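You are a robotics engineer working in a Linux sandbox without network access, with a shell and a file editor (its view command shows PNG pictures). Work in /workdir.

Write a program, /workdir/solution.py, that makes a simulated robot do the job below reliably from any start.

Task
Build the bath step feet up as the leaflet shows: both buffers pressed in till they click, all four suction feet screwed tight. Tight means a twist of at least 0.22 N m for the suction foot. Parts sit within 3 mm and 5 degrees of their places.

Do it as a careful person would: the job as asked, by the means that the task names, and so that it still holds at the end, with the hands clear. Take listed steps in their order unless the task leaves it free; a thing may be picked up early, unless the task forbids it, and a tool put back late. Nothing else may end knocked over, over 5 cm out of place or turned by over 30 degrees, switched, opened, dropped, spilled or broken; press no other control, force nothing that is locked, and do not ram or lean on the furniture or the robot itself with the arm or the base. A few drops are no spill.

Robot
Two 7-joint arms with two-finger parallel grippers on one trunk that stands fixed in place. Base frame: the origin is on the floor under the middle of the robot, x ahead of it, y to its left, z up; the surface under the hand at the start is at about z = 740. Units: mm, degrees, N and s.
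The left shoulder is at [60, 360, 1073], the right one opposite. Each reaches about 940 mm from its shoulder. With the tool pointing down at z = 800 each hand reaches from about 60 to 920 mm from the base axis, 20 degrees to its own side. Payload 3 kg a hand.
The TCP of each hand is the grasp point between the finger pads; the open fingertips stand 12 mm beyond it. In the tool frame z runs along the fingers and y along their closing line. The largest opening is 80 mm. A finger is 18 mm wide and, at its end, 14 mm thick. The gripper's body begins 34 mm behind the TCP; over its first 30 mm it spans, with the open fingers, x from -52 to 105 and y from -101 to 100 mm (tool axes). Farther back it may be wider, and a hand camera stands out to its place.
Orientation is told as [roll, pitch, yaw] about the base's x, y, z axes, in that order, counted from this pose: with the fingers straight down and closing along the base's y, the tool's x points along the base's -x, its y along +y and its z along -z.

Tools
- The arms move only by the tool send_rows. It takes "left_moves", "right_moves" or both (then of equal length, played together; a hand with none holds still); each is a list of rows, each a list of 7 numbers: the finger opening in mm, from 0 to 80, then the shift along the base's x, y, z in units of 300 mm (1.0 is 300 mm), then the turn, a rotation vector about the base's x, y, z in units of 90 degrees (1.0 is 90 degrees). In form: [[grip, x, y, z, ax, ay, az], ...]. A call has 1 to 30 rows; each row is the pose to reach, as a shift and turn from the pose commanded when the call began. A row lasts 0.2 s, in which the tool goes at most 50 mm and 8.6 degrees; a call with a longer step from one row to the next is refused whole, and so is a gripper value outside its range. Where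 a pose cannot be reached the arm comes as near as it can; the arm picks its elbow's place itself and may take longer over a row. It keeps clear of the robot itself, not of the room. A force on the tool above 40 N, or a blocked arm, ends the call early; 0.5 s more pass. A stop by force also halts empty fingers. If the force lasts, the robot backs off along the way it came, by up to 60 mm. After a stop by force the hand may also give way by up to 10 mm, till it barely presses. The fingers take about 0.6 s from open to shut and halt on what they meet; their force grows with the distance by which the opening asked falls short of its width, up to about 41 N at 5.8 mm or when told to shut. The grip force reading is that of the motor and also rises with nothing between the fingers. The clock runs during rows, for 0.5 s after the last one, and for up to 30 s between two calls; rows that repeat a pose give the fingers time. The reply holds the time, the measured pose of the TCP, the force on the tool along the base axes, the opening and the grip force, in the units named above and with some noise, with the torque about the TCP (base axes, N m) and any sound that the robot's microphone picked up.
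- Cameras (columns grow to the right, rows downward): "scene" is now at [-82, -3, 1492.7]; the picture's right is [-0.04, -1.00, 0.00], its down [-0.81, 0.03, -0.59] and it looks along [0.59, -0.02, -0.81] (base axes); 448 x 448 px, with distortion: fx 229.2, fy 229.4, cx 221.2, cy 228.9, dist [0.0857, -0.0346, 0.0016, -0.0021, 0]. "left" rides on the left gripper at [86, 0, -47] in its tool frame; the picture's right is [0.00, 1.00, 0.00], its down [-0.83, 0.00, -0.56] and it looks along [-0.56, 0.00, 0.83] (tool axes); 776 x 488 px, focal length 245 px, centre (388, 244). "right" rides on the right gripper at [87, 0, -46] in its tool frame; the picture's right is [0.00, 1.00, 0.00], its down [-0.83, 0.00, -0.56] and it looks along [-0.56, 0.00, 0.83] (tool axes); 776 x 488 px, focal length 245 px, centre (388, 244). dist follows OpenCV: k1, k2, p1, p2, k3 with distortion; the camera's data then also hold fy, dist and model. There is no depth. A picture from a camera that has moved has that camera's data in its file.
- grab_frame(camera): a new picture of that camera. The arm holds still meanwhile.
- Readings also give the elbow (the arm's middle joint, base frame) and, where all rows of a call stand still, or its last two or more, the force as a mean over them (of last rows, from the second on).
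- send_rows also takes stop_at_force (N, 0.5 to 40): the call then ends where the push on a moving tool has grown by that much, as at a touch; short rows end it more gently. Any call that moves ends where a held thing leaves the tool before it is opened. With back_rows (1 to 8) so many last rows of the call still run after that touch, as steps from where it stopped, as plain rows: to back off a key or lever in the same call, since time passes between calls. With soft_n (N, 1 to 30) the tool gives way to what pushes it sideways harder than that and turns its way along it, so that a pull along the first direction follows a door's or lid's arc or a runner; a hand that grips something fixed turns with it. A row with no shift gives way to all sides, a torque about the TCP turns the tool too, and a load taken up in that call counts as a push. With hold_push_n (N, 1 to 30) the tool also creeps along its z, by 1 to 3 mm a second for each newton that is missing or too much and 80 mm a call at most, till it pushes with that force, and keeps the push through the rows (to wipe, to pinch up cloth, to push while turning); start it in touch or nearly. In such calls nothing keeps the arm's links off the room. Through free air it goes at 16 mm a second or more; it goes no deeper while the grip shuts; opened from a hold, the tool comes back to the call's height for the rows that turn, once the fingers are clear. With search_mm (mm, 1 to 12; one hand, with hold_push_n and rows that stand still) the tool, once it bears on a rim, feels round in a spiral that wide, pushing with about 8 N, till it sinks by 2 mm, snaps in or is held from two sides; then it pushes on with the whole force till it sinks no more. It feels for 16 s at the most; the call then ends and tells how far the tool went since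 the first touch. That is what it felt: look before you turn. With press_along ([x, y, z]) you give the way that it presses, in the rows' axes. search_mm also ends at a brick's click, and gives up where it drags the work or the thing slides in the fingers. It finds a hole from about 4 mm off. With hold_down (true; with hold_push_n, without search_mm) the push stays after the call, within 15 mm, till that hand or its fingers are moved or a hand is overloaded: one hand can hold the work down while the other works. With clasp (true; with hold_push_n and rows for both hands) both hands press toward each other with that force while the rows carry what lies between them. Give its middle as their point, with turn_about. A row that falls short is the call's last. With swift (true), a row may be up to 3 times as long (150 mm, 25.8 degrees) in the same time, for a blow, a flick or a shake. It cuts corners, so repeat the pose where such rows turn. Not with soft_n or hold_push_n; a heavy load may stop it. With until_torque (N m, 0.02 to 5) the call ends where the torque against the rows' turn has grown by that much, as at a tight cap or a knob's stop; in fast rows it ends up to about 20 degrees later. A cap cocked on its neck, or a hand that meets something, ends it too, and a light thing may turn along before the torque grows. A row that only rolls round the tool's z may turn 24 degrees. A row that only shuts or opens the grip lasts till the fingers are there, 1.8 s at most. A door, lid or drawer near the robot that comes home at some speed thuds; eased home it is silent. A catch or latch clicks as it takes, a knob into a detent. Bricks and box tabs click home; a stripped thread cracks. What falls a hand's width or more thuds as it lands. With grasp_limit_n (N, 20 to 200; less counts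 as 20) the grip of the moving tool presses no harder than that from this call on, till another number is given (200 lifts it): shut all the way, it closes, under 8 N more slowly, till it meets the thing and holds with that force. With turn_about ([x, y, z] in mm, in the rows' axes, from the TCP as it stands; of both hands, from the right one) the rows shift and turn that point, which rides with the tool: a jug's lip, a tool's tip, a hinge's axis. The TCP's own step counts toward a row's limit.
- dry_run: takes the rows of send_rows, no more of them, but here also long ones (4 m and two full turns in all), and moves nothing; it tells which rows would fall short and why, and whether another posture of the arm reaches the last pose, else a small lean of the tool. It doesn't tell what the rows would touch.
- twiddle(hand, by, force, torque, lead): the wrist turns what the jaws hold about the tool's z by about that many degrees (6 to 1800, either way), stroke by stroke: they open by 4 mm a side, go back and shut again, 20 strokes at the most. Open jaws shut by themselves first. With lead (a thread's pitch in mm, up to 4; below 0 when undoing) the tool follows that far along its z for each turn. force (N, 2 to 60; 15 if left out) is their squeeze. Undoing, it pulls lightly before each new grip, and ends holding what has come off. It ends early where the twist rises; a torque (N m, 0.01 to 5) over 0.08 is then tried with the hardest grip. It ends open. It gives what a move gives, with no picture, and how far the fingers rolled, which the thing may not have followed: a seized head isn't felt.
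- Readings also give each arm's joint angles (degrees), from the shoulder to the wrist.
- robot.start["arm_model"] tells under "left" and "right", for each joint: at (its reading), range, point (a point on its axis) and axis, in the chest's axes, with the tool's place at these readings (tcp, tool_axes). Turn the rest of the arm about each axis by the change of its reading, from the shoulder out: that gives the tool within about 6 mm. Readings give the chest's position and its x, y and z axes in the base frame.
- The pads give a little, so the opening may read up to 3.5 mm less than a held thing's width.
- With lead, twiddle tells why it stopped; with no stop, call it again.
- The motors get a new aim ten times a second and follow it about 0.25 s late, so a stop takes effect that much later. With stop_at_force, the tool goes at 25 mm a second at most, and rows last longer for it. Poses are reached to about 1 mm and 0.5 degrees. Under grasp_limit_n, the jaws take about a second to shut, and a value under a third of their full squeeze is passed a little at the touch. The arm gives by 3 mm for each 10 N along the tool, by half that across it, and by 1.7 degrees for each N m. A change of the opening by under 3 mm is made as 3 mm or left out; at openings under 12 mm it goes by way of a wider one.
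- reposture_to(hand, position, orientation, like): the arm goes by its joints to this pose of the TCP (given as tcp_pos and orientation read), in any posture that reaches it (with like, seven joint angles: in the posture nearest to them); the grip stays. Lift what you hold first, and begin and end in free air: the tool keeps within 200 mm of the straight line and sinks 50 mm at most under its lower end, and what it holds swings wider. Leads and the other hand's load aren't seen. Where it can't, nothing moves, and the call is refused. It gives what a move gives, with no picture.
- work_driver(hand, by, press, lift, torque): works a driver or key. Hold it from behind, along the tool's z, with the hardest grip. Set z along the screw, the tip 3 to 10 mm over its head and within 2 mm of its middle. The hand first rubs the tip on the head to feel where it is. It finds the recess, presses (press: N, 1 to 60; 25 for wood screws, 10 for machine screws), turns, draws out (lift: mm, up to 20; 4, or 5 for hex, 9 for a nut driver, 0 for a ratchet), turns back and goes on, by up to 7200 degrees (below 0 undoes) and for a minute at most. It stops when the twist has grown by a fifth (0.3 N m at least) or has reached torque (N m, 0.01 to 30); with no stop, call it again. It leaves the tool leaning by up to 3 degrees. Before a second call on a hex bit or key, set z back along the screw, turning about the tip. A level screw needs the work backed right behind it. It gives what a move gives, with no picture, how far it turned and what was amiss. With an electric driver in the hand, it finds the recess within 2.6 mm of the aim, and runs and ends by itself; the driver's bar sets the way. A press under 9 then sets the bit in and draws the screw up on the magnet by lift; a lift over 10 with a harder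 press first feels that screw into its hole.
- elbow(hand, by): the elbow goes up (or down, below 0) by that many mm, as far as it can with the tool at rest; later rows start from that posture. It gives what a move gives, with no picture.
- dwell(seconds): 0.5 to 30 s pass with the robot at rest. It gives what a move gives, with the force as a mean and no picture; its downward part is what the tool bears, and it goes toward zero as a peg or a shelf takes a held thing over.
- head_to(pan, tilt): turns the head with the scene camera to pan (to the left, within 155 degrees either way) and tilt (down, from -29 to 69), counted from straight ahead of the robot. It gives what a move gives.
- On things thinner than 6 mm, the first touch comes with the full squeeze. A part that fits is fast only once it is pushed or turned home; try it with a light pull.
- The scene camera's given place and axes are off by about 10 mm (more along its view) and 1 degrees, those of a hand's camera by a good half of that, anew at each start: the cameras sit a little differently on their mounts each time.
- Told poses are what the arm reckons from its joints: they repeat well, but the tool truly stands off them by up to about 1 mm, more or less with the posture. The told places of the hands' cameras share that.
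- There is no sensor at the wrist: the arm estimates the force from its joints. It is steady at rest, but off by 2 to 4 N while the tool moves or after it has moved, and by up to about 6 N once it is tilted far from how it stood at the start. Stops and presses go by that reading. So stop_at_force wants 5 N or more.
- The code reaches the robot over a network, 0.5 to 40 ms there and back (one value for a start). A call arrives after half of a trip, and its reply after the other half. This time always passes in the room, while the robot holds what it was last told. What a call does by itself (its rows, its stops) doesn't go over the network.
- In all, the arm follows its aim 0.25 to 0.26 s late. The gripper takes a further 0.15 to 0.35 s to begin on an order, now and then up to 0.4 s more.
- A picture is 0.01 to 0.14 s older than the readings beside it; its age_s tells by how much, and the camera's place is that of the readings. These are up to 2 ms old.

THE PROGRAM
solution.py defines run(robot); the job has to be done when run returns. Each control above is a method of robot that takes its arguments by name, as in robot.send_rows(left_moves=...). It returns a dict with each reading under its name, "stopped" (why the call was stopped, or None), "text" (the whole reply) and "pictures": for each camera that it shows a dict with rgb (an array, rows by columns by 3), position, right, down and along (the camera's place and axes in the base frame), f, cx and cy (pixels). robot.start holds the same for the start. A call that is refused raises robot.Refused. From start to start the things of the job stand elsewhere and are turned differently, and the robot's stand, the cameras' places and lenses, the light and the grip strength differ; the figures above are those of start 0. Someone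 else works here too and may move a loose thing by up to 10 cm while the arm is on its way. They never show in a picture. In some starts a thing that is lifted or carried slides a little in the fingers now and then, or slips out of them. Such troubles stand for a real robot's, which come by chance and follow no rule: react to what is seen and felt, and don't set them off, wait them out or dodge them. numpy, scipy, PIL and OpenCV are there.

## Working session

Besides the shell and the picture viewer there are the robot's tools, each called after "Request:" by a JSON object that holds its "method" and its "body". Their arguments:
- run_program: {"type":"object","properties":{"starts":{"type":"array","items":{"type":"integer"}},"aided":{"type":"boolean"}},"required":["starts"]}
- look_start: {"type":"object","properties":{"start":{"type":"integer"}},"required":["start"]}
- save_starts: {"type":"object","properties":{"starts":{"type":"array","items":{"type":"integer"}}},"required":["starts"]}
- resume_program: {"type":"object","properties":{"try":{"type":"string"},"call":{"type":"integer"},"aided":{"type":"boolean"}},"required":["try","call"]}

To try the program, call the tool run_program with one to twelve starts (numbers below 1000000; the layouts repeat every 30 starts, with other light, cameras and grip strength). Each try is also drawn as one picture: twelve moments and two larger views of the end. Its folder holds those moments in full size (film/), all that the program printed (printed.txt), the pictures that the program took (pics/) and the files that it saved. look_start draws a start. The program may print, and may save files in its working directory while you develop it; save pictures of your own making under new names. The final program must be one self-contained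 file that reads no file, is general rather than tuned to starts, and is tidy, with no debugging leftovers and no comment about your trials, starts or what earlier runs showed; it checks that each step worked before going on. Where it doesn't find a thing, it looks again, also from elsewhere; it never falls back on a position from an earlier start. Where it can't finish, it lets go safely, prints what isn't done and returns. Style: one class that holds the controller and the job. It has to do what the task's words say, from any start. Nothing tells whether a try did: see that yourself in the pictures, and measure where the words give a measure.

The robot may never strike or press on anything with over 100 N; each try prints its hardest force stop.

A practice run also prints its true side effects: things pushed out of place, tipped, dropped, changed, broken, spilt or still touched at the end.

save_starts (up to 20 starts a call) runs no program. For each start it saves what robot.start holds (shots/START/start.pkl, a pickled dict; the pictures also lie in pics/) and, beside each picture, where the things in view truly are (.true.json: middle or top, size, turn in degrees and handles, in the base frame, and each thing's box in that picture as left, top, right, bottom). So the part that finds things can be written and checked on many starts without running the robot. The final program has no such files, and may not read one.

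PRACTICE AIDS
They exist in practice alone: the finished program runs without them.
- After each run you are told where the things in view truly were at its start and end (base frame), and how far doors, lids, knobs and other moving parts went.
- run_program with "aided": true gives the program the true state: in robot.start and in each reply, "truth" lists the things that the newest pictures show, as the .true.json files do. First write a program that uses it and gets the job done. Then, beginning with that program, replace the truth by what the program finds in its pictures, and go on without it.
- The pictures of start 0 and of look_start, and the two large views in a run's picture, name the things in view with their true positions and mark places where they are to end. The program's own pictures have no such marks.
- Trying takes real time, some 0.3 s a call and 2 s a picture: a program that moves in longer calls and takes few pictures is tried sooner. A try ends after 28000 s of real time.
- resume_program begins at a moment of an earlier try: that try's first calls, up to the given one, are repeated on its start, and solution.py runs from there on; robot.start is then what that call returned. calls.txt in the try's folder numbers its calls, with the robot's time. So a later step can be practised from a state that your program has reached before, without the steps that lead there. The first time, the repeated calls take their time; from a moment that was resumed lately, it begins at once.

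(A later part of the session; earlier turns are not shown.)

Request:
{"method": "run_program", "body": {"starts": [38,39,40,41,42,43,44,45,46,47,48,49], "aided": true}}

```text
start 38: the program ran to its end; ended at 1049 s after 696 calls; force stops 0; side effects: none; picture: runs/022_start38/film.png
truly, at the start (base frame, mm): leg tube middle [480.0, 160.0, 777.0], turned -90.0 degrees; spacer middle [630.0, 160.0, 764.0], turned -90.0 degrees; leg tube middle [480.0, 225.0, 777.0], turned -90.0 degrees; spacer middle [630.0, 225.0, 764.0], turned -90.0 degrees; leg tube middle [550.0, 160.0, 777.0], turned -90.0 degrees; spacer middle [700.0, 160.0, 764.0], turned -90.0 degrees; leg tube middle [550.0, 225.0, 777.0], turned -90.0 degrees; spacer middle [700.0, 225.0, 764.0], turned -90.0 degrees; long brace middle [595.0, 353.0, 766.0], turned 0.0 degrees; cross brace middle [650.0, -377.0, 766.0], turned 0.0 degrees; long brace middle [595.0, 287.0, 766.0], turned 0.0 degrees; cross brace middle [650.0, -443.0, 766.0], turned 0.0 degrees; suction foot middle [480.0, -250.0, 769.0], turned -90.0 degrees; suction foot middle [480.0, -335.0, 769.0], turned -90.0 degrees; suction foot middle [570.0, -250.0, 769.0], turned -90.0 degrees; suction foot middle [480.0, -420.0, 769.0], turned -90.0 degrees
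truly, at the end (base frame, mm): leg tube middle [493.0, -161.0, 791.0], turned -59.0 degrees; leg tube middle [630.0, 69.0, 791.0], turned -45.0 degrees; spacer middle [630.0, 69.0, 844.0], turned -46.0 degrees; leg tube middle [493.0, 69.0, 791.0], turned -90.0 degrees; spacer middle [630.0, -161.0, 844.0], turned -89.0 degrees; leg tube middle [629.0, -161.0, 791.0], turned -45.0 degrees; spacer middle [494.0, -161.0, 844.0], turned -60.0 degrees; long brace middle [630.0, -47.0, 820.0], turned -90.0 degrees; cross brace middle [561.0, 69.0, 828.0], turned 0.0 degrees; long brace middle [493.0, -46.0, 820.0], turned -90.0 degrees; cross brace middle [561.0, -161.0, 828.0], turned 0.0 degrees; suction foot middle [493.0, 69.0, 873.0], turned -171.0 degrees; suction foot middle [629.0, 69.0, 873.0], turned -160.0 degrees; suction foot middle [629.0, -161.0, 873.0], turned 162.0 degrees; suction foot middle [493.0, -161.0, 873.0], turned -89.0 degrees; stacking buffer middle [561.0, -1.0, 766.0], turned -90.0 degrees
Trying again: INJECTED leg tube [481. 225. 827.   0.  42.  15.].
Trying again: INJECTED spacer [631. 225. 823.   0.  62.  45.].
Trying again: the toppled spacer is no longer where it was.
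Trying again: the toppled spacer is no longer where it was.
Trying again: INJECTED suction foot [ 480. -420.  813.    0.   62.  -15.].
Trying again: the toppled suction foot slipped out of the fingers.
BUILT 18 clock 1049.4

start 39: the program ran to its end; ended at 279 s after 150 calls; force stops 2, the hardest at 118 N; side effects: none; picture: runs/022_start39/film.png
truly, at the start (base frame, mm): leg tube middle [480.0, 160.0, 777.0], turned -90.0 degrees; spacer middle [630.0, 160.0, 764.0], turned -90.0 degrees; leg tube middle [480.0, 225.0, 777.0], turned -90.0 degrees; spacer middle [630.0, 225.0, 764.0], turned -90.0 degrees; leg tube middle [550.0, 160.0, 777.0], turned -90.0 degrees; spacer middle [700.0, 160.0, 764.0], turned -90.0 degrees; leg tube middle [550.0, 225.0, 777.0], turned -90.0 degrees; spacer middle [700.0, 225.0, 764.0], turned -90.0 degrees; long brace middle [595.0, 353.0, 766.0], turned 0.0 degrees; cross brace middle [650.0, -377.0, 766.0], turned 0.0 degrees; long brace middle [595.0, 287.0, 766.0], turned 0.0 degrees; cross brace middle [650.0, -443.0, 766.0], turned 0.0 degrees; suction foot middle [480.0, -250.0, 769.0], turned -90.0 degrees; suction foot middle [480.0, -335.0, 769.0], turned -90.0 degrees; suction foot middle [570.0, -250.0, 769.0], turned -90.0 degrees; suction foot middle [480.0, -420.0, 769.0], turned -90.0 degrees
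truly, at the end (base frame, mm): leg tube middle [480.0, 160.0, 777.0], turned -90.0 degrees; spacer middle [630.0, 160.0, 764.0], turned -90.0 degrees; leg tube middle [480.0, 225.0, 777.0], turned -90.0 degrees; spacer middle [630.0, 225.0, 764.0], turned -90.0 degrees; leg tube middle [550.0, 160.0, 777.0], turned -90.0 degrees; spacer middle [700.0, 160.0, 764.0], turned -90.0 degrees; leg tube middle [550.0, 225.0, 777.0], turned -90.0 degrees; spacer middle [700.0, 225.0, 764.0], turned -90.0 degrees; long brace middle [595.0, 353.0, 766.0], turned 0.0 degrees; cross brace middle [650.0, -377.0, 766.0], turned 0.0 degrees; long brace middle [595.0, 287.0, 766.0], turned 0.0 degrees; cross brace middle [650.0, -443.0, 766.0], turned 0.0 degrees; suction foot middle [480.0, -250.0, 769.0], turned -90.0 degrees; suction foot middle [480.0, -335.0, 769.0], turned -90.0 degrees; suction foot middle [570.0, -250.0, 769.0], turned -90.0 degrees; suction foot middle [480.0, -420.0, 769.0], turned -90.0 degrees
Trying again: INJECTED buffer [ 670. -316.  832.    0.   62.  -90.].
Trying again: the buffer is no longer where it was.
Trying again: the right hand did not get to where it was sent.
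Trying again: the toppled buffer is no longer where it was.
Trying again: the toppled buffer is no longer where it was.
Trying again: the right hand did not get to where it was sent.
Trying again: the right hand did not get to where it was sent.
Trying again: something is in the way of the fingers at the toppled buffer.
Trying again: the left hand did not get to where it was sent.
Trying again: the left hand did not get to where it was sent.
Trying again: the buffer is no longer where it was.
Trying again: the buffer is no longer where it was.
Stopped: the buffer could not be put on. Not done: buffer, leg tube, leg tube, leg tube, leg tube, long brace, long brace, cross brace, cross brace, spacer, spacer, spacer, spacer, suction foot, suction foot, suction foot, suction foot
BUILT 1 clock 279.2

start 40: the program ran to its end; ended at 391 s after 229 calls; force stops 0; side effects: none; picture: runs/022_start40/film.png
truly, at the start (base frame, mm): leg tube middle [480.0, 160.0, 777.0], turned -90.0 degrees; spacer middle [630.0, 160.0, 764.0], turned -90.0 degrees; leg tube middle [480.0, 225.0, 777.0], turned -90.0 degrees; spacer middle [630.0, 225.0, 764.0], turned -90.0 degrees; leg tube middle [550.0, 160.0, 777.0], turned -90.0 degrees; spacer middle [700.0, 160.0, 764.0], turned -90.0 degrees; leg tube middle [550.0, 225.0, 777.0], turned -90.0 degrees; spacer middle [700.0, 225.0, 764.0], turned -90.0 degrees; long brace middle [595.0, 353.0, 766.0], turned 0.0 degrees; cross brace middle [650.0, -377.0, 766.0], turned 0.0 degrees; long brace middle [595.0, 287.0, 766.0], turned 0.0 degrees; cross brace middle [650.0, -443.0, 766.0], turned 0.0 degrees; suction foot middle [480.0, -250.0, 769.0], turned -90.0 degrees; suction foot middle [480.0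, -335.0, 769.0], turned -90.0 degrees; suction foot middle [570.0, -250.0, 769.0], turned -90.0 degrees; suction foot middle [480.0, -420.0, 769.0], turned -90.0 degrees
truly, at the end (base frame, mm): leg tube middle [493.0, 70.0, 791.0], turned -167.0 degrees; spacer middle [630.0, 160.0, 764.0], turned -90.0 degrees; spacer middle [630.0, 225.0, 764.0], turned -90.0 degrees; leg tube middle [630.0, -160.0, 791.0], turned -90.0 degrees; spacer middle [700.0, 160.0, 764.0], turned -90.0 degrees; leg tube middle [493.0, -161.0, 791.0], turned -135.0 degrees; spacer middle [700.0, 225.0, 764.0], turned -90.0 degrees; long brace middle [595.0, 353.0, 766.0], turned 0.0 degrees; cross brace middle [650.0, -377.0, 766.0], turned 0.0 degrees; long brace middle [595.0, 287.0, 766.0], turned 0.0 degrees; cross brace middle [650.0, -443.0, 766.0], turned 0.0 degrees; suction foot middle [480.0, -250.0, 769.0], turned -90.0 degrees; suction foot middle [480.0, -335.0, 769.0], turned -90.0 degrees; suction foot middle [570.0, -250.0, 769.0], turned -90.0 degrees; suction foot middle [480.0, -420.0, 769.0], turned -90.0 degrees; stacking buffer middle [561.0, 0.0, 766.0], turned -90.0 degrees
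Trying again: INJECTED leg tube [479. 161. 851.   0.  42. -60.].
Trying again: the leg tube slipped out of the fingers.
Trying again: the toppled leg tube slipped out of the fingers.
Stopped: no leg tube that can be taken is to be seen. Not done: leg tube, long brace, long brace, cross brace, cross brace, spacer, spacer, spacer, spacer, suction foot, suction foot, suction foot, suction foot
BUILT 5 clock 390.7

start 41: the program ran to its end; ended at 1120 s after 718 calls; force stops 1, the hardest at 40 N; side effects: none; picture: runs/022_start41/film.png
truly, at the start (base frame, mm): leg tube middle [480.0, 160.0, 777.0], turned -90.0 degrees; spacer middle [630.0, 160.0, 764.0], turned -90.0 degrees; leg tube middle [480.0, 225.0, 777.0], turned -90.0 degrees; spacer middle [630.0, 225.0, 764.0], turned -90.0 degrees; leg tube middle [550.0, 160.0, 777.0], turned -90.0 degrees; spacer middle [700.0, 160.0, 764.0], turned -90.0 degrees; leg tube middle [550.0, 225.0, 777.0], turned -90.0 degrees; spacer middle [700.0, 225.0, 764.0], turned -90.0 degrees; long brace middle [595.0, 353.0, 766.0], turned 0.0 degrees; cross brace middle [650.0, -377.0, 766.0], turned 0.0 degrees; long brace middle [595.0, 287.0, 766.0], turned 0.0 degrees; cross brace middle [650.0, -443.0, 766.0], turned 0.0 degrees; suction foot middle [480.0, -250.0, 769.0], turned -90.0 degrees; suction foot middle [480.0, -335.0, 769.0], turned -90.0 degrees; suction foot middle [570.0, -250.0, 769.0], turned -90.0 degrees; suction foot middle [480.0, -420.0, 769.0], turned -90.0 degrees
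truly, at the end (base frame, mm): spacer middle [493.0, 70.0, 844.0], turned -15.0 degrees; leg tube middle [493.0, 70.0, 791.0], turned -75.0 degrees; spacer middle [628.0, 70.0, 844.0], turned -43.0 degrees; leg tube middle [629.0, -160.0, 791.0], turned -88.0 degrees; spacer middle [629.0, -160.0, 844.0], turned -90.0 degrees; leg tube middle [493.0, -160.0, 791.0], turned -135.0 degrees; spacer middle [494.0, -160.0, 844.0], turned -60.0 degrees; long brace middle [628.0, -45.0, 820.0], turned 90.0 degrees; cross brace middle [562.0, -160.0, 828.0], turned 0.0 degrees; long brace middle [493.0, -44.0, 820.0], turned -90.0 degrees; cross brace middle [561.0, 71.0, 828.0], turned 0.0 degrees; suction foot middle [493.0, 70.0, 873.0], turned -168.0 degrees; suction foot middle [629.0, 70.0, 873.0], turned -157.0 degrees; suction foot middle [629.0, -160.0, 873.0], turned 159.0 degrees; suction foot middle [493.0, -160.0, 873.0], turned 11.0 degrees; stacking buffer middle [561.0, 0.0, 766.0], turned -90.0 degrees
Trying again: INJECTED leg tube [481. 225. 832.   0.  42.  90.].
Trying again: the leg tube slipped out of the fingers.
Trying again: the leg tube is no longer where it was.
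Trying again: INJECTED spacer [631. 225. 822.   0.  62.  45.].
Trying again: INJECTED suction foot [ 481. -420.  815.    0.   62.  -15.].
BUILT 18 clock 1119.7

start 42: the program ran to its end; ended at 1052 s after 689 calls; force stops 0; side effects: none; picture: runs/022_start42/film.png
truly, at the start (base frame, mm): leg tube middle [480.0, 160.0, 777.0], turned -90.0 degrees; spacer middle [630.0, 160.0, 764.0], turned -90.0 degrees; leg tube middle [480.0, 225.0, 777.0], turned -90.0 degrees; spacer middle [630.0, 225.0, 764.0], turned -90.0 degrees; leg tube middle [550.0, 160.0, 777.0], turned -90.0 degrees; spacer middle [700.0, 160.0, 764.0], turned -90.0 degrees; leg tube middle [550.0, 225.0, 777.0], turned -90.0 degrees; spacer middle [700.0, 225.0, 764.0], turned -90.0 degrees; long brace middle [595.0, 353.0, 766.0], turned 0.0 degrees; cross brace middle [650.0, -377.0, 766.0], turned 0.0 degrees; long brace middle [595.0, 287.0, 766.0], turned 0.0 degrees; cross brace middle [650.0, -443.0, 766.0], turned 0.0 degrees; suction foot middle [480.0, -250.0, 769.0], turned -90.0 degrees; suction foot middle [480.0, -335.0, 769.0], turned -90.0 degrees; suction foot middle [570.0, -250.0, 769.0], turned -90.0 degrees; suction foot middle [480.0, -420.0, 769.0], turned -90.0 degrees
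truly, at the end (base frame, mm): leg tube middle [629.0, 70.0, 791.0], turned -45.0 degrees; spacer middle [493.0, 70.0, 844.0], turned 35.0 degrees; leg tube middle [493.0, 70.0, 791.0], turned -151.0 degrees; spacer middle [628.0, 69.0, 844.0], turned -46.0 degrees; leg tube middle [629.0, -160.0, 791.0], turned -88.0 degrees; spacer middle [629.0, -161.0, 844.0], turned -90.0 degrees; leg tube middle [493.0, -160.0, 791.0], turned -134.0 degrees; spacer middle [494.0, -160.0, 844.0], turned -60.0 degrees; long brace middle [628.0, -45.0, 820.0], turned -90.0 degrees; cross brace middle [561.0, -160.0, 828.0], turned 0.0 degrees; long brace middle [494.0, -45.0, 820.0], turned -90.0 degrees; cross brace middle [562.0, 69.0, 828.0], turned 0.0 degrees; suction foot middle [493.0, 70.0, 873.0], turned -170.0 degrees; suction foot middle [629.0, 70.0, 873.0], turned -163.0 degrees; suction foot middle [629.0, -160.0, 873.0], turned 160.0 degrees; suction foot middle [493.0, -160.0, 873.0], turned 28.0 degrees
Trying again: INJECTED leg tube [480. 160. 832.   0.  42.  90.].
Trying again: the cross brace slipped out of the fingers.
Trying again: INJECTED spacer [630. 225. 822.   0.  62.  45.].
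Trying again: INJECTED suction foot [ 480. -420.  815.    0.   62.  -15.].
BUILT 18 clock 1052.2

start 43: the program ran to its end; ended at 409 s after 247 calls; force stops 3, the hardest at 117 N; side effects: none; picture: runs/022_start43/film.png
truly, at the start (base frame, mm): leg tube middle [480.0, 160.0, 777.0], turned -90.0 degrees; spacer middle [630.0, 160.0, 764.0], turned -90.0 degrees; leg tube middle [480.0, 225.0, 777.0], turned -90.0 degrees; spacer middle [630.0, 225.0, 764.0], turned -90.0 degrees; leg tube middle [550.0, 160.0, 777.0], turned -90.0 degrees; spacer middle [700.0, 160.0, 764.0], turned -90.0 degrees; leg tube middle [550.0, 225.0, 777.0], turned -90.0 degrees; spacer middle [700.0, 225.0, 764.0], turned -90.0 degrees; long brace middle [595.0, 353.0, 766.0], turned 0.0 degrees; cross brace middle [650.0, -377.0, 766.0], turned 0.0 degrees; long brace middle [595.0, 287.0, 766.0], turned 0.0 degrees; cross brace middle [650.0, -443.0, 766.0], turned 0.0 degrees; suction foot middle [480.0, -250.0, 769.0], turned -90.0 degrees; suction foot middle [480.0, -335.0, 769.0], turned -90.0 degrees; suction foot middle [570.0, -250.0, 769.0], turned -90.0 degrees; suction foot middle [480.0, -420.0, 769.0], turned -90.0 degrees
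truly, at the end (base frame, mm): leg tube middle [477.0, 161.0, 777.0], turned -88.0 degrees; spacer middle [630.0, 160.0, 764.0], turned -90.0 degrees; leg tube middle [480.0, 225.0, 777.0], turned -90.0 degrees; spacer middle [630.0, 225.0, 764.0], turned -90.0 degrees; leg tube middle [550.0, 160.0, 777.0], turned -90.0 degrees; spacer middle [700.0, 160.0, 764.0], turned -90.0 degrees; leg tube middle [550.0, 225.0, 777.0], turned -90.0 degrees; spacer middle [700.0, 225.0, 764.0], turned -90.0 degrees; long brace middle [595.0, 353.0, 766.0], turned 0.0 degrees; cross brace middle [650.0, -377.0, 766.0], turned 0.0 degrees; long brace middle [595.0, 287.0, 766.0], turned 0.0 degrees; cross brace middle [650.0, -443.0, 766.0], turned 0.0 degrees; suction foot middle [480.0, -250.0, 769.0], turned -90.0 degrees; suction foot middle [480.0, -335.0, 769.0], turned -90.0 degrees; suction foot middle [570.0, -250.0, 769.0], turned -90.0 degrees; suction foot middle [480.0, -420.0, 769.0], turned -90.0 degrees
Trying again: INJECTED buffer [ 669. -315.  823.    0.   62.  -75.].
Trying again: the buffer does not sit right in the fingers.
Trying again: the right hand did not get to where it was sent.
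While setting down: the right hand did not get to where it was sent.
Trying again: the buffer is no longer where it was.
Trying again: the fingers did not close on the toppled buffer.
Trying again: the left hand did not get to where it was sent.
Trying again: the left hand did not get to where it was sent.
Trying again: something is in the way of the fingers at the toppled buffer.
Trying again: the left hand did not get to where it was sent.
Trying again: the buffer is no longer where it was.
Trying again: the right hand did not get to where it was sent.
Trying again: the buffer is no longer where it was.
Trying again: something is in the way of the fingers at the toppled buffer.
Trying again: the left hand did not get to where it was sent.
Stopped: the buffer could not be put on. Not done: buffer, leg tube, leg tube, leg tube, leg tube, long brace, long brace, cross brace, cross brace, spacer, spacer, spacer, spacer, suction foot, suction foot, suction foot, suction foot
BUILT 1 clock 408.7

start 44: the program ran to its end; ended at 931 s after 625 calls; force stops 0; side effects: none; picture: runs/022_start44/film.png
truly, at the start (base frame, mm): leg tube middle [480.0, 160.0, 777.0], turned -90.0 degrees; spacer middle [630.0, 160.0, 764.0], turned -90.0 degrees; leg tube middle [480.0, 225.0, 777.0], turned -90.0 degrees; spacer middle [630.0, 225.0, 764.0], turned -90.0 degrees; leg tube middle [550.0, 160.0, 777.0], turned -90.0 degrees; spacer middle [700.0, 160.0, 764.0], turned -90.0 degrees; leg tube middle [550.0, 225.0, 777.0], turned -90.0 degrees; spacer middle [700.0, 225.0, 764.0], turned -90.0 degrees; long brace middle [595.0, 353.0, 766.0], turned 0.0 degrees; cross brace middle [650.0, -377.0, 766.0], turned 0.0 degrees; long brace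 middle [595.0, 287.0, 766.0], turned 0.0 degrees; cross brace middle [650.0, -443.0, 766.0], turned 0.0 degrees; suction foot middle [480.0, -250.0, 769.0], turned -90.0 degrees; suction foot middle [480.0, -335.0, 769.0], turned -90.0 degrees; suction foot middle [570.0, -250.0, 769.0], turned -90.0 degrees; suction foot middle [480.0, -420.0, 769.0], turned -90.0 degrees
truly, at the end (base frame, mm): leg tube middle [629.0, -160.0, 791.0], turned -136.0 degrees; spacer middle [629.0, 71.0, 844.0], turned -15.0 degrees; leg tube middle [493.0, 71.0, 791.0], turned -90.0 degrees; spacer middle [493.0, -160.0, 844.0], turned -135.0 degrees; leg tube middle [493.0, -160.0, 791.0], turned -90.0 degrees; spacer middle [493.0, 70.0, 844.0], turned -77.0 degrees; leg tube middle [629.0, 70.0, 791.0], turned -47.0 degrees; spacer middle [629.0, -160.0, 844.0], turned -60.0 degrees; long brace middle [629.0, -44.0, 820.0], turned 90.0 degrees; cross brace middle [561.0, -159.0, 828.0], turned 0.0 degrees; long brace middle [492.0, -45.0, 820.0], turned 90.0 degrees; cross brace middle [561.0, 71.0, 828.0], turned 0.0 degrees; suction foot middle [493.0, 71.0, 873.0], turned -168.0 degrees; suction foot middle [629.0, 70.0, 873.0], turned -162.0 degrees; suction foot middle [629.0, -160.0, 873.0], turned 169.0 degrees; suction foot middle [680.0, -367.0, 773.0], turned -116.0 degrees
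Trying again: INJECTED leg tube [551. 226. 850.   0.  42.  15.].
Trying again: INJECTED suction foot [ 480. -420.  831.    0.   62.    0.].
Trying again: the suction foot is no longer where it was.
Trying again: the suction foot is no longer where it was.
Stopped: no suction foot that can be taken is to be seen. Not done: suction foot
BUILT 17 clock 930.8

start 45: the program ran to its end; ended at 336 s after 177 calls; force stops 1, the hardest at 105 N; side effects: none; picture: runs/022_start45/film.png
truly, at the start (base frame, mm): leg tube middle [480.0, 160.0, 777.0], turned -90.0 degrees; spacer middle [630.0, 160.0, 764.0], turned -90.0 degrees; leg tube middle [480.0, 225.0, 777.0], turned -90.0 degrees; spacer middle [630.0, 225.0, 764.0], turned -90.0 degrees; leg tube middle [550.0, 160.0, 777.0], turned -90.0 degrees; spacer middle [700.0, 160.0, 764.0], turned -90.0 degrees; leg tube middle [550.0, 225.0, 777.0], turned -90.0 degrees; spacer middle [700.0, 225.0, 764.0], turned -90.0 degrees; long brace middle [595.0, 353.0, 766.0], turned 0.0 degrees; cross brace middle [650.0, -377.0, 766.0], turned 0.0 degrees; long brace middle [595.0, 287.0, 766.0], turned 0.0 degrees; cross brace middle [650.0, -443.0, 766.0], turned 0.0 degrees; suction foot middle [480.0, -250.0, 769.0], turned -90.0 degrees; suction foot middle [480.0, -335.0, 769.0], turned -90.0 degrees; suction foot middle [570.0, -250.0, 769.0], turned -90.0 degrees; suction foot middle [480.0, -420.0, 769.0], turned -90.0 degrees
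truly, at the end (base frame, mm): leg tube middle [480.0, 160.0, 777.0], turned -90.0 degrees; spacer middle [630.0, 160.0, 764.0], turned -90.0 degrees; leg tube middle [480.0, 225.0, 777.0], turned -90.0 degrees; spacer middle [630.0, 225.0, 764.0], turned -90.0 degrees; leg tube middle [550.0, 160.0, 777.0], turned -90.0 degrees; spacer middle [700.0, 160.0, 764.0], turned -90.0 degrees; leg tube middle [550.0, 225.0, 777.0], turned -90.0 degrees; spacer middle [700.0, 225.0, 764.0], turned -90.0 degrees; long brace middle [595.0, 353.0, 766.0], turned 0.0 degrees; cross brace middle [650.0, -377.0, 766.0], turned 0.0 degrees; long brace middle [595.0, 287.0, 766.0], turned 0.0 degrees; cross brace middle [650.0, -443.0, 766.0], turned 0.0 degrees; suction foot middle [480.0, -250.0, 769.0], turned -90.0 degrees; suction foot middle [480.0, -335.0, 769.0], turned -90.0 degrees; suction foot middle [570.0, -250.0, 769.0], turned -90.0 degrees; suction foot middle [480.0, -420.0, 769.0], turned -90.0 degrees
Trying again: INJECTED buffer [ 670. -315.  832.    0.   62.  -90.].
Trying again: the buffer is no longer where it was.
Trying again: the toppled buffer is no longer where it was.
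Trying again: the left hand did not get to where it was sent.
Trying again: the left hand did not get to where it was sent.
Trying again: the toppled buffer is no longer where it was.
Trying again: the left hand did not get to where it was sent.
Trying again: the buffer is no longer where it was.
Trying again: the right hand did not get to where it was sent.
Trying again: the right hand did not get to where it was sent.
Trying again: the buffer is no longer where it was.
Trying again: the left hand did not get to where it was sent.
Stopped: the buffer could not be put on. Not done: buffer, leg tube, leg tube, leg tube, leg tube, long brace, long brace, cross brace, cross brace, spacer, spacer, spacer, spacer, suction foot, suction foot, suction foot, suction foot
BUILT 1 clock 335.6

start 46: the program ran to its end; ended at 493 s after 304 calls; force stops 6, the hardest at 54 N; side effects: none; picture: runs/022_start46/film.png
truly, at the start (base frame, mm): leg tube middle [480.0, 160.0, 777.0], turned -90.0 degrees; spacer middle [630.0, 160.0, 764.0], turned -90.0 degrees; leg tube middle [480.0, 225.0, 777.0], turned -90.0 degrees; spacer middle [630.0, 225.0, 764.0], turned -90.0 degrees; leg tube middle [550.0, 160.0, 777.0], turned -90.0 degrees; spacer middle [700.0, 160.0, 764.0], turned -90.0 degrees; leg tube middle [550.0, 225.0, 777.0], turned -90.0 degrees; spacer middle [700.0, 225.0, 764.0], turned -90.0 degrees; long brace middle [595.0, 353.0, 766.0], turned 0.0 degrees; cross brace middle [650.0, -377.0, 766.0], turned 0.0 degrees; long brace middle [595.0, 287.0, 766.0], turned 0.0 degrees; cross brace middle [650.0, -443.0, 766.0], turned 0.0 degrees; suction foot middle [480.0, -250.0, 769.0], turned -90.0 degrees; suction foot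 middle [480.0, -335.0, 769.0], turned -90.0 degrees; suction foot middle [570.0, -250.0, 769.0], turned -90.0 degrees; suction foot middle [480.0, -420.0, 769.0], turned -90.0 degrees
truly, at the end (base frame, mm): leg tube middle [493.0, 69.0, 844.0], turned -48.0 degrees; spacer middle [630.0, 160.0, 764.0], turned -90.0 degrees; leg tube middle [487.0, 91.0, 795.0], turned -146.0 degrees; spacer middle [630.0, 225.0, 764.0], turned -90.0 degrees; leg tube middle [629.0, -160.0, 791.0], turned -89.0 degrees; spacer middle [700.0, 160.0, 764.0], turned -90.0 degrees; leg tube middle [493.0, -160.0, 791.0], turned -132.0 degrees; spacer middle [700.0, 225.0, 764.0], turned -90.0 degrees; long brace middle [595.0, 353.0, 766.0], turned 0.0 degrees; cross brace middle [650.0, -377.0, 766.0], turned 0.0 degrees; long brace middle [595.0, 287.0, 766.0], turned 0.0 degrees; cross brace middle [650.0, -443.0, 766.0], turned 0.0 degrees; suction foot middle [480.0, -250.0, 769.0], turned -90.0 degrees; suction foot middle [480.0, -335.0, 769.0], turned -90.0 degrees; suction foot middle [570.0, -250.0, 769.0], turned -90.0 degrees; suction foot middle [480.0, -420.0, 769.0], turned -90.0 degrees
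Trying again: the buffer is no longer where it was.
Trying again: INJECTED leg tube [479. 161. 832.   0.  42.  90.].
Trying again: the leg tube slipped out of the fingers.
Trying again: the leg tube slipped out of the fingers.
Trying again: something is in the way of the fingers at the toppled leg tube.
Trying again: a leg tube does not go all the way down.
Trying again: a leg tube does not go all the way down.
Trying again: a leg tube does not go all the way down.
Trying again: a leg tube does not go all the way down.
Trying again: a leg tube does not go all the way down.
Stopped: the leg tube could not be put on. Not done: leg tube, leg tube, long brace, long brace, cross brace, cross brace, spacer, spacer, spacer, spacer, suction foot, suction foot, suction foot, suction foot
BUILT 4 clock 492.8

start 47: the program ran to its end; ended at 973 s after 650 calls; force stops 0; side effects: none; picture: runs/022_start47/film.png
truly, at the start (base frame, mm): leg tube middle [480.0, 160.0, 777.0], turned -90.0 degrees; spacer middle [630.0, 160.0, 764.0], turned -90.0 degrees; leg tube middle [480.0, 225.0, 777.0], turned -90.0 degrees; spacer middle [630.0, 225.0, 764.0], turned -90.0 degrees; leg tube middle [550.0, 160.0, 777.0], turned -90.0 degrees; spacer middle [700.0, 160.0, 764.0], turned -90.0 degrees; leg tube middle [550.0, 225.0, 777.0], turned -90.0 degrees; spacer middle [700.0, 225.0, 764.0], turned -90.0 degrees; long brace middle [595.0, 353.0, 766.0], turned 0.0 degrees; cross brace middle [650.0, -377.0, 766.0], turned 0.0 degrees; long brace middle [595.0, 287.0, 766.0], turned 0.0 degrees; cross brace middle [650.0, -443.0, 766.0], turned 0.0 degrees; suction foot middle [480.0, -250.0, 769.0], turned -90.0 degrees; suction foot middle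 [480.0, -335.0, 769.0], turned -90.0 degrees; suction foot middle [570.0, -250.0, 769.0], turned -90.0 degrees; suction foot middle [480.0, -420.0, 769.0], turned -90.0 degrees
truly, at the end (base frame, mm): spacer middle [630.0, 70.0, 844.0], turned -15.0 degrees; leg tube middle [493.0, -160.0, 791.0], turned -90.0 degrees; spacer middle [494.0, -160.0, 844.0], turned -135.0 degrees; leg tube middle [493.0, 71.0, 791.0], turned -91.0 degrees; leg tube middle [629.0, -160.0, 791.0], turned -135.0 degrees; spacer middle [629.0, -160.0, 844.0], turned -60.0 degrees; long brace middle [630.0, -44.0, 820.0], turned -90.0 degrees; cross brace middle [561.0, -160.0, 828.0], turned 0.0 degrees; long brace middle [493.0, -46.0, 820.0], turned -90.0 degrees; cross brace middle [562.0, 71.0, 828.0], turned 0.0 degrees; suction foot middle [493.0, 70.0, 873.0], turned -169.0 degrees; suction foot middle [629.0, 70.0, 873.0], turned -166.0 degrees; suction foot middle [629.0, -160.0, 873.0], turned 160.0 degrees; suction foot middle [493.0, -160.0, 873.0], turned -154.0 degrees; stacking buffer middle [561.0, 0.0, 766.0], turned -93.0 degrees; stacking buffer middle [561.0, -90.0, 766.0], turned -150.0 degrees
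Trying again: INJECTED leg tube [480. 161. 849.   0.  42.  15.].
Trying again: the leg tube slipped out of the fingers.
Trying again: INJECTED suction foot [ 480. -420.  832.    0.   62.    0.].
Trying again: the toppled suction foot slipped out of the fingers.
BUILT 18 clock 972.7

start 48: the program ran to its end; ended at 1118 s after 714 calls; force stops 2, the hardest at 40 N; side effects: none; picture: runs/022_start48/film.png
truly, at the start (base frame, mm): leg tube middle [480.0, 160.0, 777.0], turned -90.0 degrees; spacer middle [630.0, 160.0, 764.0], turned -90.0 degrees; leg tube middle [480.0, 225.0, 777.0], turned -90.0 degrees; spacer middle [630.0, 225.0, 764.0], turned -90.0 degrees; leg tube middle [550.0, 160.0, 777.0], turned -90.0 degrees; spacer middle [700.0, 160.0, 764.0], turned -90.0 degrees; leg tube middle [550.0, 225.0, 777.0], turned -90.0 degrees; spacer middle [700.0, 225.0, 764.0], turned -90.0 degrees; long brace middle [595.0, 353.0, 766.0], turned 0.0 degrees; cross brace middle [650.0, -377.0, 766.0], turned 0.0 degrees; long brace middle [595.0, 287.0, 766.0], turned 0.0 degrees; cross brace middle [650.0, -443.0, 766.0], turned 0.0 degrees; suction foot middle [480.0, -250.0, 769.0], turned -90.0 degrees; suction foot middle [480.0, -335.0, 769.0], turned -90.0 degrees; suction foot middle [570.0, -250.0, 769.0], turned -90.0 degrees; suction foot middle [480.0, -420.0, 769.0], turned -90.0 degrees
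truly, at the end (base frame, mm): leg tube middle [491.0, -159.0, 791.0], turned -61.0 degrees; spacer middle [627.0, -159.0, 844.0], turned -13.0 degrees; spacer middle [491.0, -158.0, 844.0], turned -135.0 degrees; leg tube middle [492.0, 71.0, 791.0], turned -91.0 degrees; spacer middle [627.0, 70.0, 844.0], turned -91.0 degrees; leg tube middle [627.0, -160.0, 791.0], turned -47.0 degrees; long brace middle [627.0, -44.0, 820.0], turned 90.0 degrees; cross brace middle [559.0, -159.0, 828.0], turned 0.0 degrees; long brace middle [491.0, -43.0, 820.0], turned 90.0 degrees; cross brace middle [560.0, 71.0, 828.0], turned 0.0 degrees; suction foot middle [491.0, 71.0, 873.0], turned -165.0 degrees; suction foot middle [627.0, 71.0, 873.0], turned -165.0 degrees; suction foot middle [627.0, -159.0, 873.0], turned 138.0 degrees; suction foot middle [491.0, -159.0, 873.0], turned -157.0 degrees; stacking buffer middle [559.0, 1.0, 766.0], turned -92.0 degrees; stacking buffer middle [559.0, -89.0, 766.0], turned -151.0 degrees
Trying again: INJECTED leg tube [479. 223. 850.   0.  42.  15.].
Trying again: the long brace does not go on.
Trying again: INJECTED suction foot [ 480. -419.  832.    0.   62.    0.].
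BUILT 18 clock 1117.7

start 49: the program ran to its end; ended at 638 s after 400 calls; force stops 0; side effects: none; picture: runs/022_start49/film.png
truly, at the start (base frame, mm): leg tube middle [480.0, 160.0, 777.0], turned -90.0 degrees; spacer middle [630.0, 160.0, 764.0], turned -90.0 degrees; leg tube middle [480.0, 225.0, 777.0], turned -90.0 degrees; spacer middle [630.0, 225.0, 764.0], turned -90.0 degrees; leg tube middle [550.0, 160.0, 777.0], turned -90.0 degrees; spacer middle [700.0, 160.0, 764.0], turned -90.0 degrees; leg tube middle [550.0, 225.0, 777.0], turned -90.0 degrees; spacer middle [700.0, 225.0, 764.0], turned -90.0 degrees; long brace middle [595.0, 353.0, 766.0], turned 0.0 degrees; cross brace middle [650.0, -377.0, 766.0], turned 0.0 degrees; long brace middle [595.0, 287.0, 766.0], turned 0.0 degrees; cross brace middle [650.0, -443.0, 766.0], turned 0.0 degrees; suction foot middle [480.0, -250.0, 769.0], turned -90.0 degrees; suction foot middle [480.0, -335.0, 769.0], turned -90.0 degrees; suction foot middle [570.0, -250.0, 769.0], turned -90.0 degrees; suction foot middle [480.0, -420.0, 769.0], turned -90.0 degrees
truly, at the end (base frame, mm): leg tube middle [629.0, -160.0, 791.0], turned -13.0 degrees; spacer middle [630.0, 160.0, 764.0], turned -90.0 degrees; leg tube middle [493.0, 70.0, 791.0], turned -59.0 degrees; spacer middle [630.0, 225.0, 764.0], turned -90.0 degrees; leg tube middle [493.0, -160.0, 791.0], turned -29.0 degrees; spacer middle [700.0, 160.0, 764.0], turned -90.0 degrees; leg tube middle [629.0, 70.0, 791.0], turned 45.0 degrees; spacer middle [700.0, 225.0, 764.0], turned -90.0 degrees; long brace middle [597.0, 351.0, 766.0], turned -1.0 degrees; cross brace middle [650.0, -377.0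, 766.0], turned 0.0 degrees; long brace middle [595.0, 288.0, 766.0], turned -1.0 degrees; cross brace middle [650.0, -443.0, 766.0], turned 0.0 degrees; suction foot middle [480.0, -250.0, 769.0], turned -90.0 degrees; suction foot middle [480.0, -335.0, 769.0], turned -90.0 degrees; suction foot middle [570.0, -250.0, 769.0], turned -90.0 degrees; suction foot middle [480.0, -420.0, 769.0], turned -90.0 degrees
Trying again: the leg tube is no longer where it was.
Trying again: INJECTED leg tube [479. 225. 852.   0.  42.  30.].
Trying again: the leg tube slipped out of the fingers.
Trying again: the left hand did not get to where it was sent.
Trying again: the left hand did not get to where it was sent.
Trying again: the left hand did not get to where it was sent.
Trying again: the left hand did not get to where it was sent.
Trying again: the left hand did not get to where it was sent.
Trying again: the left hand did not get to where it was sent.
Trying again: the left hand did not get to where it was sent.
Trying again: the left hand did not get to where it was sent.
Trying again: the left hand did not get to where it was sent.
Trying again: the left hand did not get to where it was sent.
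Stopped: the long brace could not be put on. Not done: long brace, long brace, cross brace, cross brace, spacer, spacer, spacer, spacer, suction foot, suction foot, suction foot, suction foot
BUILT 6 clock 638.5
```

```bash
cd /workdir/dev; cat lg.sh; grep -n "Trying\|^\* \(find\|survey\|take\|set_up\)\|stopped\|above\|blocked" ../runs/022_start39/log.txt | cut -c1-330 | head -70
```

```text
# lg.sh dir from to
f=$(ls /workdir/runs/$1/log.txt /workdir/runs/$1/printed.txt 2>/dev/null | head -1)
sed 's/array//g; s/  */ /g; s/, /,/g; s/ cpu.*//; s/stopped in row [0-9]* ([a-z]* hand)://' $f | awk -v a=$2 -v b=$3 '/^ #/{n=substr($1,2)+0; p=(n>=a&&n<=b)} p{print}' | cut -c1-${4:-170}
15:* survey cros(652,-378) cros(651,-444) suct(480,-420) suct(480,-250) suct(570,-250) suct(480,-335) buff(670,-250) buff(670,-316) cpu1.2
28:* survey long(595,286) long(595,352) spac(700,224) spac(630,224) spac(700,159) spac(630,159) leg (480,224) leg (550,224) leg (550,160) leg (480,160) cpu1.6
32:* survey cros(651,-378) cros(651,-444) suct(480,-420) suct(570,-251) suct(480,-250) suct(480,-335) buff(670,-316) buff(670,-251) cpu1.6
33:* find ('buffer', array([ 670., -316.,  753.,    0.,    0.,    0.]), []) cpu1.8
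40:* take ('buffer', array([ 669.91, -315.71,  753.45,    0.  ,    0.  ,    0.  ]), array([  0.55,   0.  , -23.48,   0.  ,  -0.11,   0.  ]), array([0.66, 0.27, 0.39]), '') cpu0.2
44:Trying again: INJECTED buffer [ 670. -316.  832.    0.   62.  -90.].
49:* survey cros(651,-378) cros(651,-444) suct(570,-250) suct(480,-420) suct(480,-250) suct(480,-335) buff(670,-251) buff(669,-316) cpu1.4
50:* find ('buffer', array([ 669., -316.,  753.,    0.,    0.,    0.]), []) cpu1.6
53:* take FAILED [0.27 0.23]
54:Trying again: the buffer is no longer where it was.
59:* survey cros(652,-378) cros(651,-444) suct(480,-420) suct(570,-250) suct(480,-250) suct(480,-335) buff(670,-250) toppled buffer0(489,57) cpu6.2
60:* find ('buffer', array([ 670., -250.,  753.,    0.,    0.,    0.]), []) cpu6.3
67:* take ('buffer', array([ 670.17, -250.39,  753.45,    0.  ,    0.  ,    0.  ]), array([  0.53,   0.  , -23.55,   0.  ,   0.2 ,   0.  ]), array([0.59, 0.24, 0.29]), '') cpu0.2
75:  #58 t111.2 feel_down<sink r [560.0 -89.8 780.7] [-0.4 0.5 0.3] F[-0.3 0.3 0.4] T[-0.02 0.03 0.2] o29.8 stopped in row 5 (right hand): touch
80:  #62 t115.9 feel_down<click_home r [559.8 -90.0 791.1] [0.0 -0.2 0.3] F[-0.1 -0.5 1.2] T[0.11 0.01 0.31] o0.0 stopped in row 4 (right hand): touch
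90:* survey cros(651,-378) cros(651,-444) suct(480,-420) suct(570,-250) suct(480,-250) suct(480,-335) toppled buffer0(492,56) cpu6.4
91:* find ('toppled buffer0', array([492.,  56., 759.,   0.,   0., -69.]), []) cpu6.5
92:  #70 t132.8 travel<take r [489.6 58.0 833.4] [-0.1 0.2 21.1] F[-0.9 0.5 1.9] T[0.02 0.03 0.1] o38.5 stopped in row 13 (right hand): the force on the tool passed its limit at 118 N (the readings are from after the stop)
93:* take FAILED []
94:Trying again: the right hand did not get to where it was sent.
99:* survey cros(652,-378) cros(651,-444) suct(480,-420) suct(570,-250) suct(480,-250) suct(480,-335) toppled buffer0(478,-407) toppled buffer0(489,57) cpu7.9
100:* find ('toppled buffer0', array([ 478., -407.,  753.,    0.,    0.,  -59.]), []) cpu7.9
103:* take FAILED [0.17 0.16]
104:Trying again: the toppled buffer is no longer where it was.
109:* survey cros(652,-378) cros(651,-444) suct(480,-420) suct(480,-250) suct(570,-250) suct(480,-335) toppled buffer0(559,-262) toppled buffer0(489,57) cpu6.4
110:* find ('toppled buffer0', array([ 559., -262.,  753.,    0.,    0., -145.]), []) cpu6.4
113:* take FAILED [0.17 0.22]
114:Trying again: the toppled buffer is no longer where it was.
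119:* survey cros(652,-378) cros(651,-444) suct(480,-420) suct(570,-250) suct(480,-250) suct(480,-335) toppled buffer0(565,-260) toppled buffer0(496,64) cpu6.3
120:* find ('toppled buffer0', array([496.,  64., 759.,   0.,   0.,  69.]), []) cpu6.3
122:* take FAILED []
123:Trying again: the right hand did not get to where it was sent.
127:* survey FAILED []
128:* find FAILED []
129:Trying again: the right hand did not get to where it was sent.
134:* survey cros(651,-378) cros(651,-444) suct(480,-420) suct(570,-250) suct(480,-250) suct(480,-335) buff(668,-316) cpu1.5
138:* survey long(595,286) long(595,352) spac(700,158) spac(700,224) spac(630,224) spac(630,159) leg (480,224) leg (550,224) leg (550,159) leg (480,159) toppled buffer0(646,-189) cpu6.9
139:* find ('toppled buffer0', array([ 646., -189.,  757.,    0.,    0., -156.]), []) cpu8.4
144:* take FAILED [0.35]
145:Trying again: something is in the way of the fingers at the toppled buffer.
149:* survey FAILED []
150:* find FAILED []
151:Trying again: the left hand did not get to where it was sent.
157:* survey cros(652,-378) cros(650,-444) suct(570,-251) suct(480,-420) suct(480,-250) suct(480,-335) toppled buffer0(479,-411) toppled buffer0(564,-260) toppled buffer0(501,66) cpu6.4
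161:* survey long(596,286) long(595,352) spac(700,224) spac(630,159) spac(700,159) spac(630,224) leg (481,224) leg (550,224) leg (550,159) leg (480,160) toppled buffer0(642,-180) cpu7.4
162:* find ('toppled buffer0', array([ 642., -180.,  757.,    0.,    0., -156.]), []) cpu13.8
163:  #113 t232.2 travel<take l [647.9 -178.5 880.1] [0.7 -0.2 23.7] F[-4.2 0.9 5.8] T[0.15 -0.02 0.12] o50.4 stopped in row 14 (left hand): the force on the tool passed its limit at 83 N (the readings are from after the stop)
164:* take FAILED []
165:Trying again: the left hand did not get to where it was sent.
171:* survey cros(652,-378) cros(651,-444) suct(570,-251) suct(480,-420) suct(480,-250) suct(480,-335) toppled buffer0(489,57) toppled buffer0(479,-409) cpu6.3
175:* survey long(595,286) long(595,352) spac(700,224) spac(700,159) spac(630,159) spac(630,224) leg (480,224) leg (550,160) leg (550,224) leg (480,160) toppled buffer0(646,-188) cpu6.7
179:* survey cros(651,-444) cros(652,-377) suct(480,-420) suct(570,-251) suct(480,-335) suct(480,-250) buff(671,-314) cpu1.5
180:* find ('buffer', array([ 671., -314.,  753.,    0.,    0.,    0.]), []) cpu14.6
183:* take FAILED [0.25 0.22]
184:Trying again: the buffer is no longer where it was.
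189:* survey cros(651,-378) cros(651,-444) suct(480,-420) suct(570,-250) suct(480,-250) suct(480,-335) buff(660,-317) cpu1.7
190:* find ('buffer', array([ 660., -317.,  753.,    0.,    0.,    0.]), []) cpu1.8
193:* take FAILED [0.16 0.16]
194:Trying again: the buffer is no longer where it was.
```

```bash
cd /workdir/dev; grep -n -B6 -A3 "did not get" ../runs/022_start49/log.txt | cut -c1-420 | head -60
```

```text
324-  #249 t416.4 feel_down<take l [581.6 352.4 769.0] [-0.2 27.4 0.0] F[0.2 -2.4 1.2] T[0.14 -0.07 0.01] o45.9
325-  #250 t418.0 holds<take l [581.5 352.7 768.8] [-0.2 27.4 0.0] F[0.1 -2.5 0.7] T[0.12 -0.02 0.0] o27.4
326-  #251 PIC 54 take<mount
327-* take ('long brace', array([594.83, 353.18, 761.35,   0.  ,  -0.33,  -0.11]), array([ 14.46,   0.  ,  -0.85,   0.  , -27.5 ,   0.  ]), array([0.82, 0.63, 0.33, 0.72]), 'TRUE [595.0, 353.0, 766.0] yaw0.0 tilt0') cpu0.2
328-  #252 t421.8 travel<line_up l [606.8 -33.5 941.8] [0.0 27.4 84.9] F[-1.4 -1.2 -0.3] T[0.06 -0.3 0.05] o27.4 left hand out of reach, approached as far as the arm can: row 16 (row 16: joint 1, 7 at its end (1 is at the shoulder); short by 24.0 mm and 5.0 degrees)
329-* put_on FAILED []
330:Trying again: the left hand did not get to where it was sent.
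331-  #253 t425.8 let_go<mount l [581.5 352.7 799.3] [0.1 27.7 0.2] F[-0.7 -2.6 0.0] T[0.46 -0.21 -0.28] o27.4
332-  #254 t428.8 feel_down<let_go l [582.1 353.0 769.1] [0.0 27.6 0.2] F[0.0 -2.6 0.7] T[0.38 -0.06 -0.15] o27.4 stopped in row 13 (left hand): touch
333-  #255 t430.0 let_go<mount l [582.1 353.0 769.1] [0.1 27.6 0.2] F[0.3 -3.0 1.2] T[0.42 -0.04 -0.2] o45.5
--
342-  #262 t438.8 feel_down<take l [582.6 352.4 768.5] [-0.2 27.8 -0.1] F[-0.8 -1.7 3.0] T[0.13 -0.29 0.0] o45.9
343-  #263 t440.4 holds<take l [582.7 352.4 768.6] [-0.2 27.8 0.0] F[-0.6 -0.9 4.6] T[0.13 -0.16 -0.03] o27.4
344-  #264 PIC 57 take<mount
345-* take ('long brace', array([595.32, 353.12, 761.15,  -0.  ,  -0.17,  -0.06]), array([ 13.89,   0.  ,  -1.17,   0.  , -27.79,   0.  ]), array([0.84, 0.63, 0.33, 0.72]), 'TRUE [595.0, 352.0, 766.0] yaw0.0 tilt0') cpu0.2
346-  #265 t444.4 travel<line_up l [606.9 -35.8 942.0] [0.2 28.4 85.7] F[-0.4 -1.1 -0.2] T[-0.1 0.03 0.14] o27.4 left hand out of reach, approached as far as the arm can: row 16 (row 16: joint 1, 7 at its end (1 is at the shoulder); short by 21.0 mm and 4.0 degrees)
347-* put_on FAILED []
348:Trying again: the left hand did not get to where it was sent.
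349-  #266 t448.5 let_go<mount l [582.0 353.1 798.9] [0.0 27.3 -0.2] F[0.9 -1.4 1.8] T[0.1 -0.14 -0.11] o27.4
350-  #267 t451.5 feel_down<let_go l [582.5 352.7 769.0] [-0.1 27.7 -0.3] F[0.2 -0.8 1.0] T[0.0 -0.26 -0.05] o27.4 stopped in row 12 (left hand): touch
351-  #268 t452.6 let_go<mount l [582.5 352.6 768.9] [-0.1 27.6 -0.3] F[0.1 -1.1 1.5] T[0.05 -0.28 -0.04] o45.5
--
360-  #275 t461.7 feel_down<take l [581.7 352.6 768.5] [-0.3 27.5 -0.6] F[-0.4 -2.0 1.9] T[0.17 -0.06 -0.05] o45.9
361-  #276 t462.9 holds<take l [581.7 352.7 768.5] [-0.3 27.5 -0.5] F[-0.2 -2.1 2.2] T[0.17 -0.12 -0.04] o27.4
362-  #277 PIC 60 take<mount
363-* take ('long brace', array([595.53, 352.72, 760.77,  -0.  ,  -0.42,  -0.63]), array([ 14.41,   0.  ,  -0.86,   0.  , -27.54,   0.  ]), array([0.84, 0.64, 0.34, 0.72]), 'TRUE [595.0, 352.0, 766.0] yaw0.0 tilt0') cpu0.2
364-  #278 t466.7 travel<line_up l [607.0 -33.2 942.6] [-0.2 27.3 85.1] F[-0.5 -1.3 -0.9] T[0.02 -0.14 0.19] o27.4 left hand out of reach, approached as far as the arm can: row 16 (row 16: joint 1, 7 at its end (1 is at the shoulder); short by 23.0 mm and 5.0 degrees)
365-* put_on FAILED []
366:Trying again: the left hand did not get to where it was sent.
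367-  #279 t470.4 let_go<mount l [581.9 352.4 798.2] [0.1 27.7 -0.3] F[-1.0 -2.3 0.6] T[0.15 -0.16 -0.2] o27.4
368-  #280 t473.6 feel_down<let_go l [582.2 352.6 768.8] [0.0 27.7 -0.3] F[-0.6 -2.2 2.7] T[0.1 -0.31 -0.18] o27.4 stopped in row 13 (left hand): touch
369-  #281 t474.8 let_go<mount l [582.3 352.6 768.8] [0.0 27.7 -0.3] F[0.8 -2.0 0.4] T[0.2 -0.03 -0.09] o45.5
--
378-  #288 t483.5 feel_down<take l [582.4 352.1 768.8] [0.1 27.7 -0.5] F[0.0 -2.8 0.8] T[0.23 -0.07 -0.09] o45.5
379-  #289 t484.6 holds<take l [582.5 352.2 768.8] [0.1 27.7 -0.5] F[-0.4 -2.7 1.3] T[0.23 -0.14 -0.09] o27.7
380-  #290 PIC 63 take<mount
381-* take ('long brace', array([595.52, 352.73, 761.15,   0.  ,  -0.31,  -0.56]), array([ 14.04,   0.  ,  -0.95,   0.  , -27.77,   0.  ]), array([0.83, 0.63, 0.33, 0.73]), 'TRUE [595.0, 352.0, 766.0] yaw0.0 tilt0') cpu0.2
382-  #291 t489.2 travel<line_up l [606.6 -35.1 942.0] [-0.2 28.0 85.0] F[-0.7 -0.7 0.1] T[-0.03 -0.12 0.08] o27.4 left hand out of reach, approached as far as the arm can: row 16 (row 16: joint 1, 7 at its end (1 is at the shoulder); short by 21.0 mm and 4.0 degrees)
383-* put_on FAILED []
384:Trying again: the left hand did not get to where it was sent.
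385-  #292 t493.2 let_go<mount l [583.1 352.7 798.7] [0.5 27.8 -0.1] F[0.9 -1.7 0.4] T[0.15 -0.07 -0.01] o27.4
386-  #293 t496.2 feel_down<let_go l [583.1 352.3 769.2] [0.5 27.8 -0.1] F[-0.2 -2.4 1.3] T[0.2 -0.17 -0.1] o27.4 stopped in row 13 (left hand): touch
387-  #294 t497.4 let_go<mount l [583.1 352.3 769.2] [0.5 27.8 -0.1] F[0.1 -2.3 1.5] T[0.21 -0.14 -0.1] o45.5
--
396-  #301 t506.6 feel_down<take l [582.5 352.4 768.7] [-0.2 27.5 -0.8] F[-0.5 -1.5 1.4] T[0.28 -0.17 -0.01] o45.9
397-  #302 t508.0 holds<take l [582.4 352.3 769.5] [-0.2 27.5 -0.8] F[-1.7 -1.8 2.5] T[0.34 -0.36 0.01] o27.4
398-  #303 PIC 66 take<mount
399-* take ('long brace', array([595.92, 352.79, 760.73,  -0.  ,  -0.46,  -0.75]), array([ 14.61,   0.  ,  -1.59,   0.  , -27.51,   0.  ]), array([0.83, 0.62, 0.33, 0.72]), 'TRUE [596.0, 352.0, 766.0] yaw-1.0 tilt0') cpu0.2
400-  #304 t511.8 travel<line_up l [606.3 -35.1 942.6] [-0.3 27.7 85.3] F[-0.7 -2.5 1.0] T[0.14 -0.05 0.13] o27.4 left hand out of reach, approached as far as the arm can: row 16 (row 16: joint 1, 7 at its end (1 is at the shoulder); short by 22.0 mm and 5.0 degrees)
401-* put_on FAILED []
402:Trying again: the left hand did not get to where it was sent.
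403-  #305 t516.3 let_go<mount l [582.9 352.2 798.8] [0.1 27.7 -0.7] F[-0.1 -3.2 -0.1] T[0.18 -0.1 -0.38] o27.4
404-  #306 t519.4 feel_down<let_go l [583.8 352.5 769.5] [0.1 27.6 -0.7] F[-1.4 -2.7 2.4] T[0.05 -0.22 -0.23] o27.4 stopped in row 13 (left hand): touch
405-  #307 t520.5 let_go<mount l [583.8 352.4 769.5] [0.1 27.6 -0.7] F[-0.4 -2.9 1.2] T[0.04 -0.08 -0.24] o45.5
--
414-  #314 t531.0 feel_down<take l [584.2 352.0 768.8] [-0.1 27.8 -0.7] F[0.5 -3.2 1.6] T[0.16 -0.15 -0.12] o45.9
415-  #315 t532.7 holds<take l [584.3 352.0 769.3] [-0.1 27.8 -0.7] F[0.3 -3.1 1.7] T[0.17 -0.18 -0.14] o27.4
416-  #316 PIC 69 take<mount
417-* take ('long brace', array([597.04, 352.24, 760.97,   0.  ,  -0.33,  -0.76]), array([ 14.04,   0.  ,  -1.45,   0.  , -27.96,   0.  ]), array([0.84, 0.64, 0.34, 0.72]), 'TRUE [597.0, 352.0, 766.0] yaw-1.0 tilt0') cpu0.2
418-  #317 t536.5 travel<line_up l [606.5 -36.1 942.9] [-0.1 28.3 85.5] F[-1.2 -1.8 -0.8] T[0.08 -0.16 0.18] o27.4 left hand out of reach, approached as far as the arm can: row 16 (row 16: joint 1, 7 at its end (1 is at the shoulder); short by 20.0 mm and 4.0 degrees)
```

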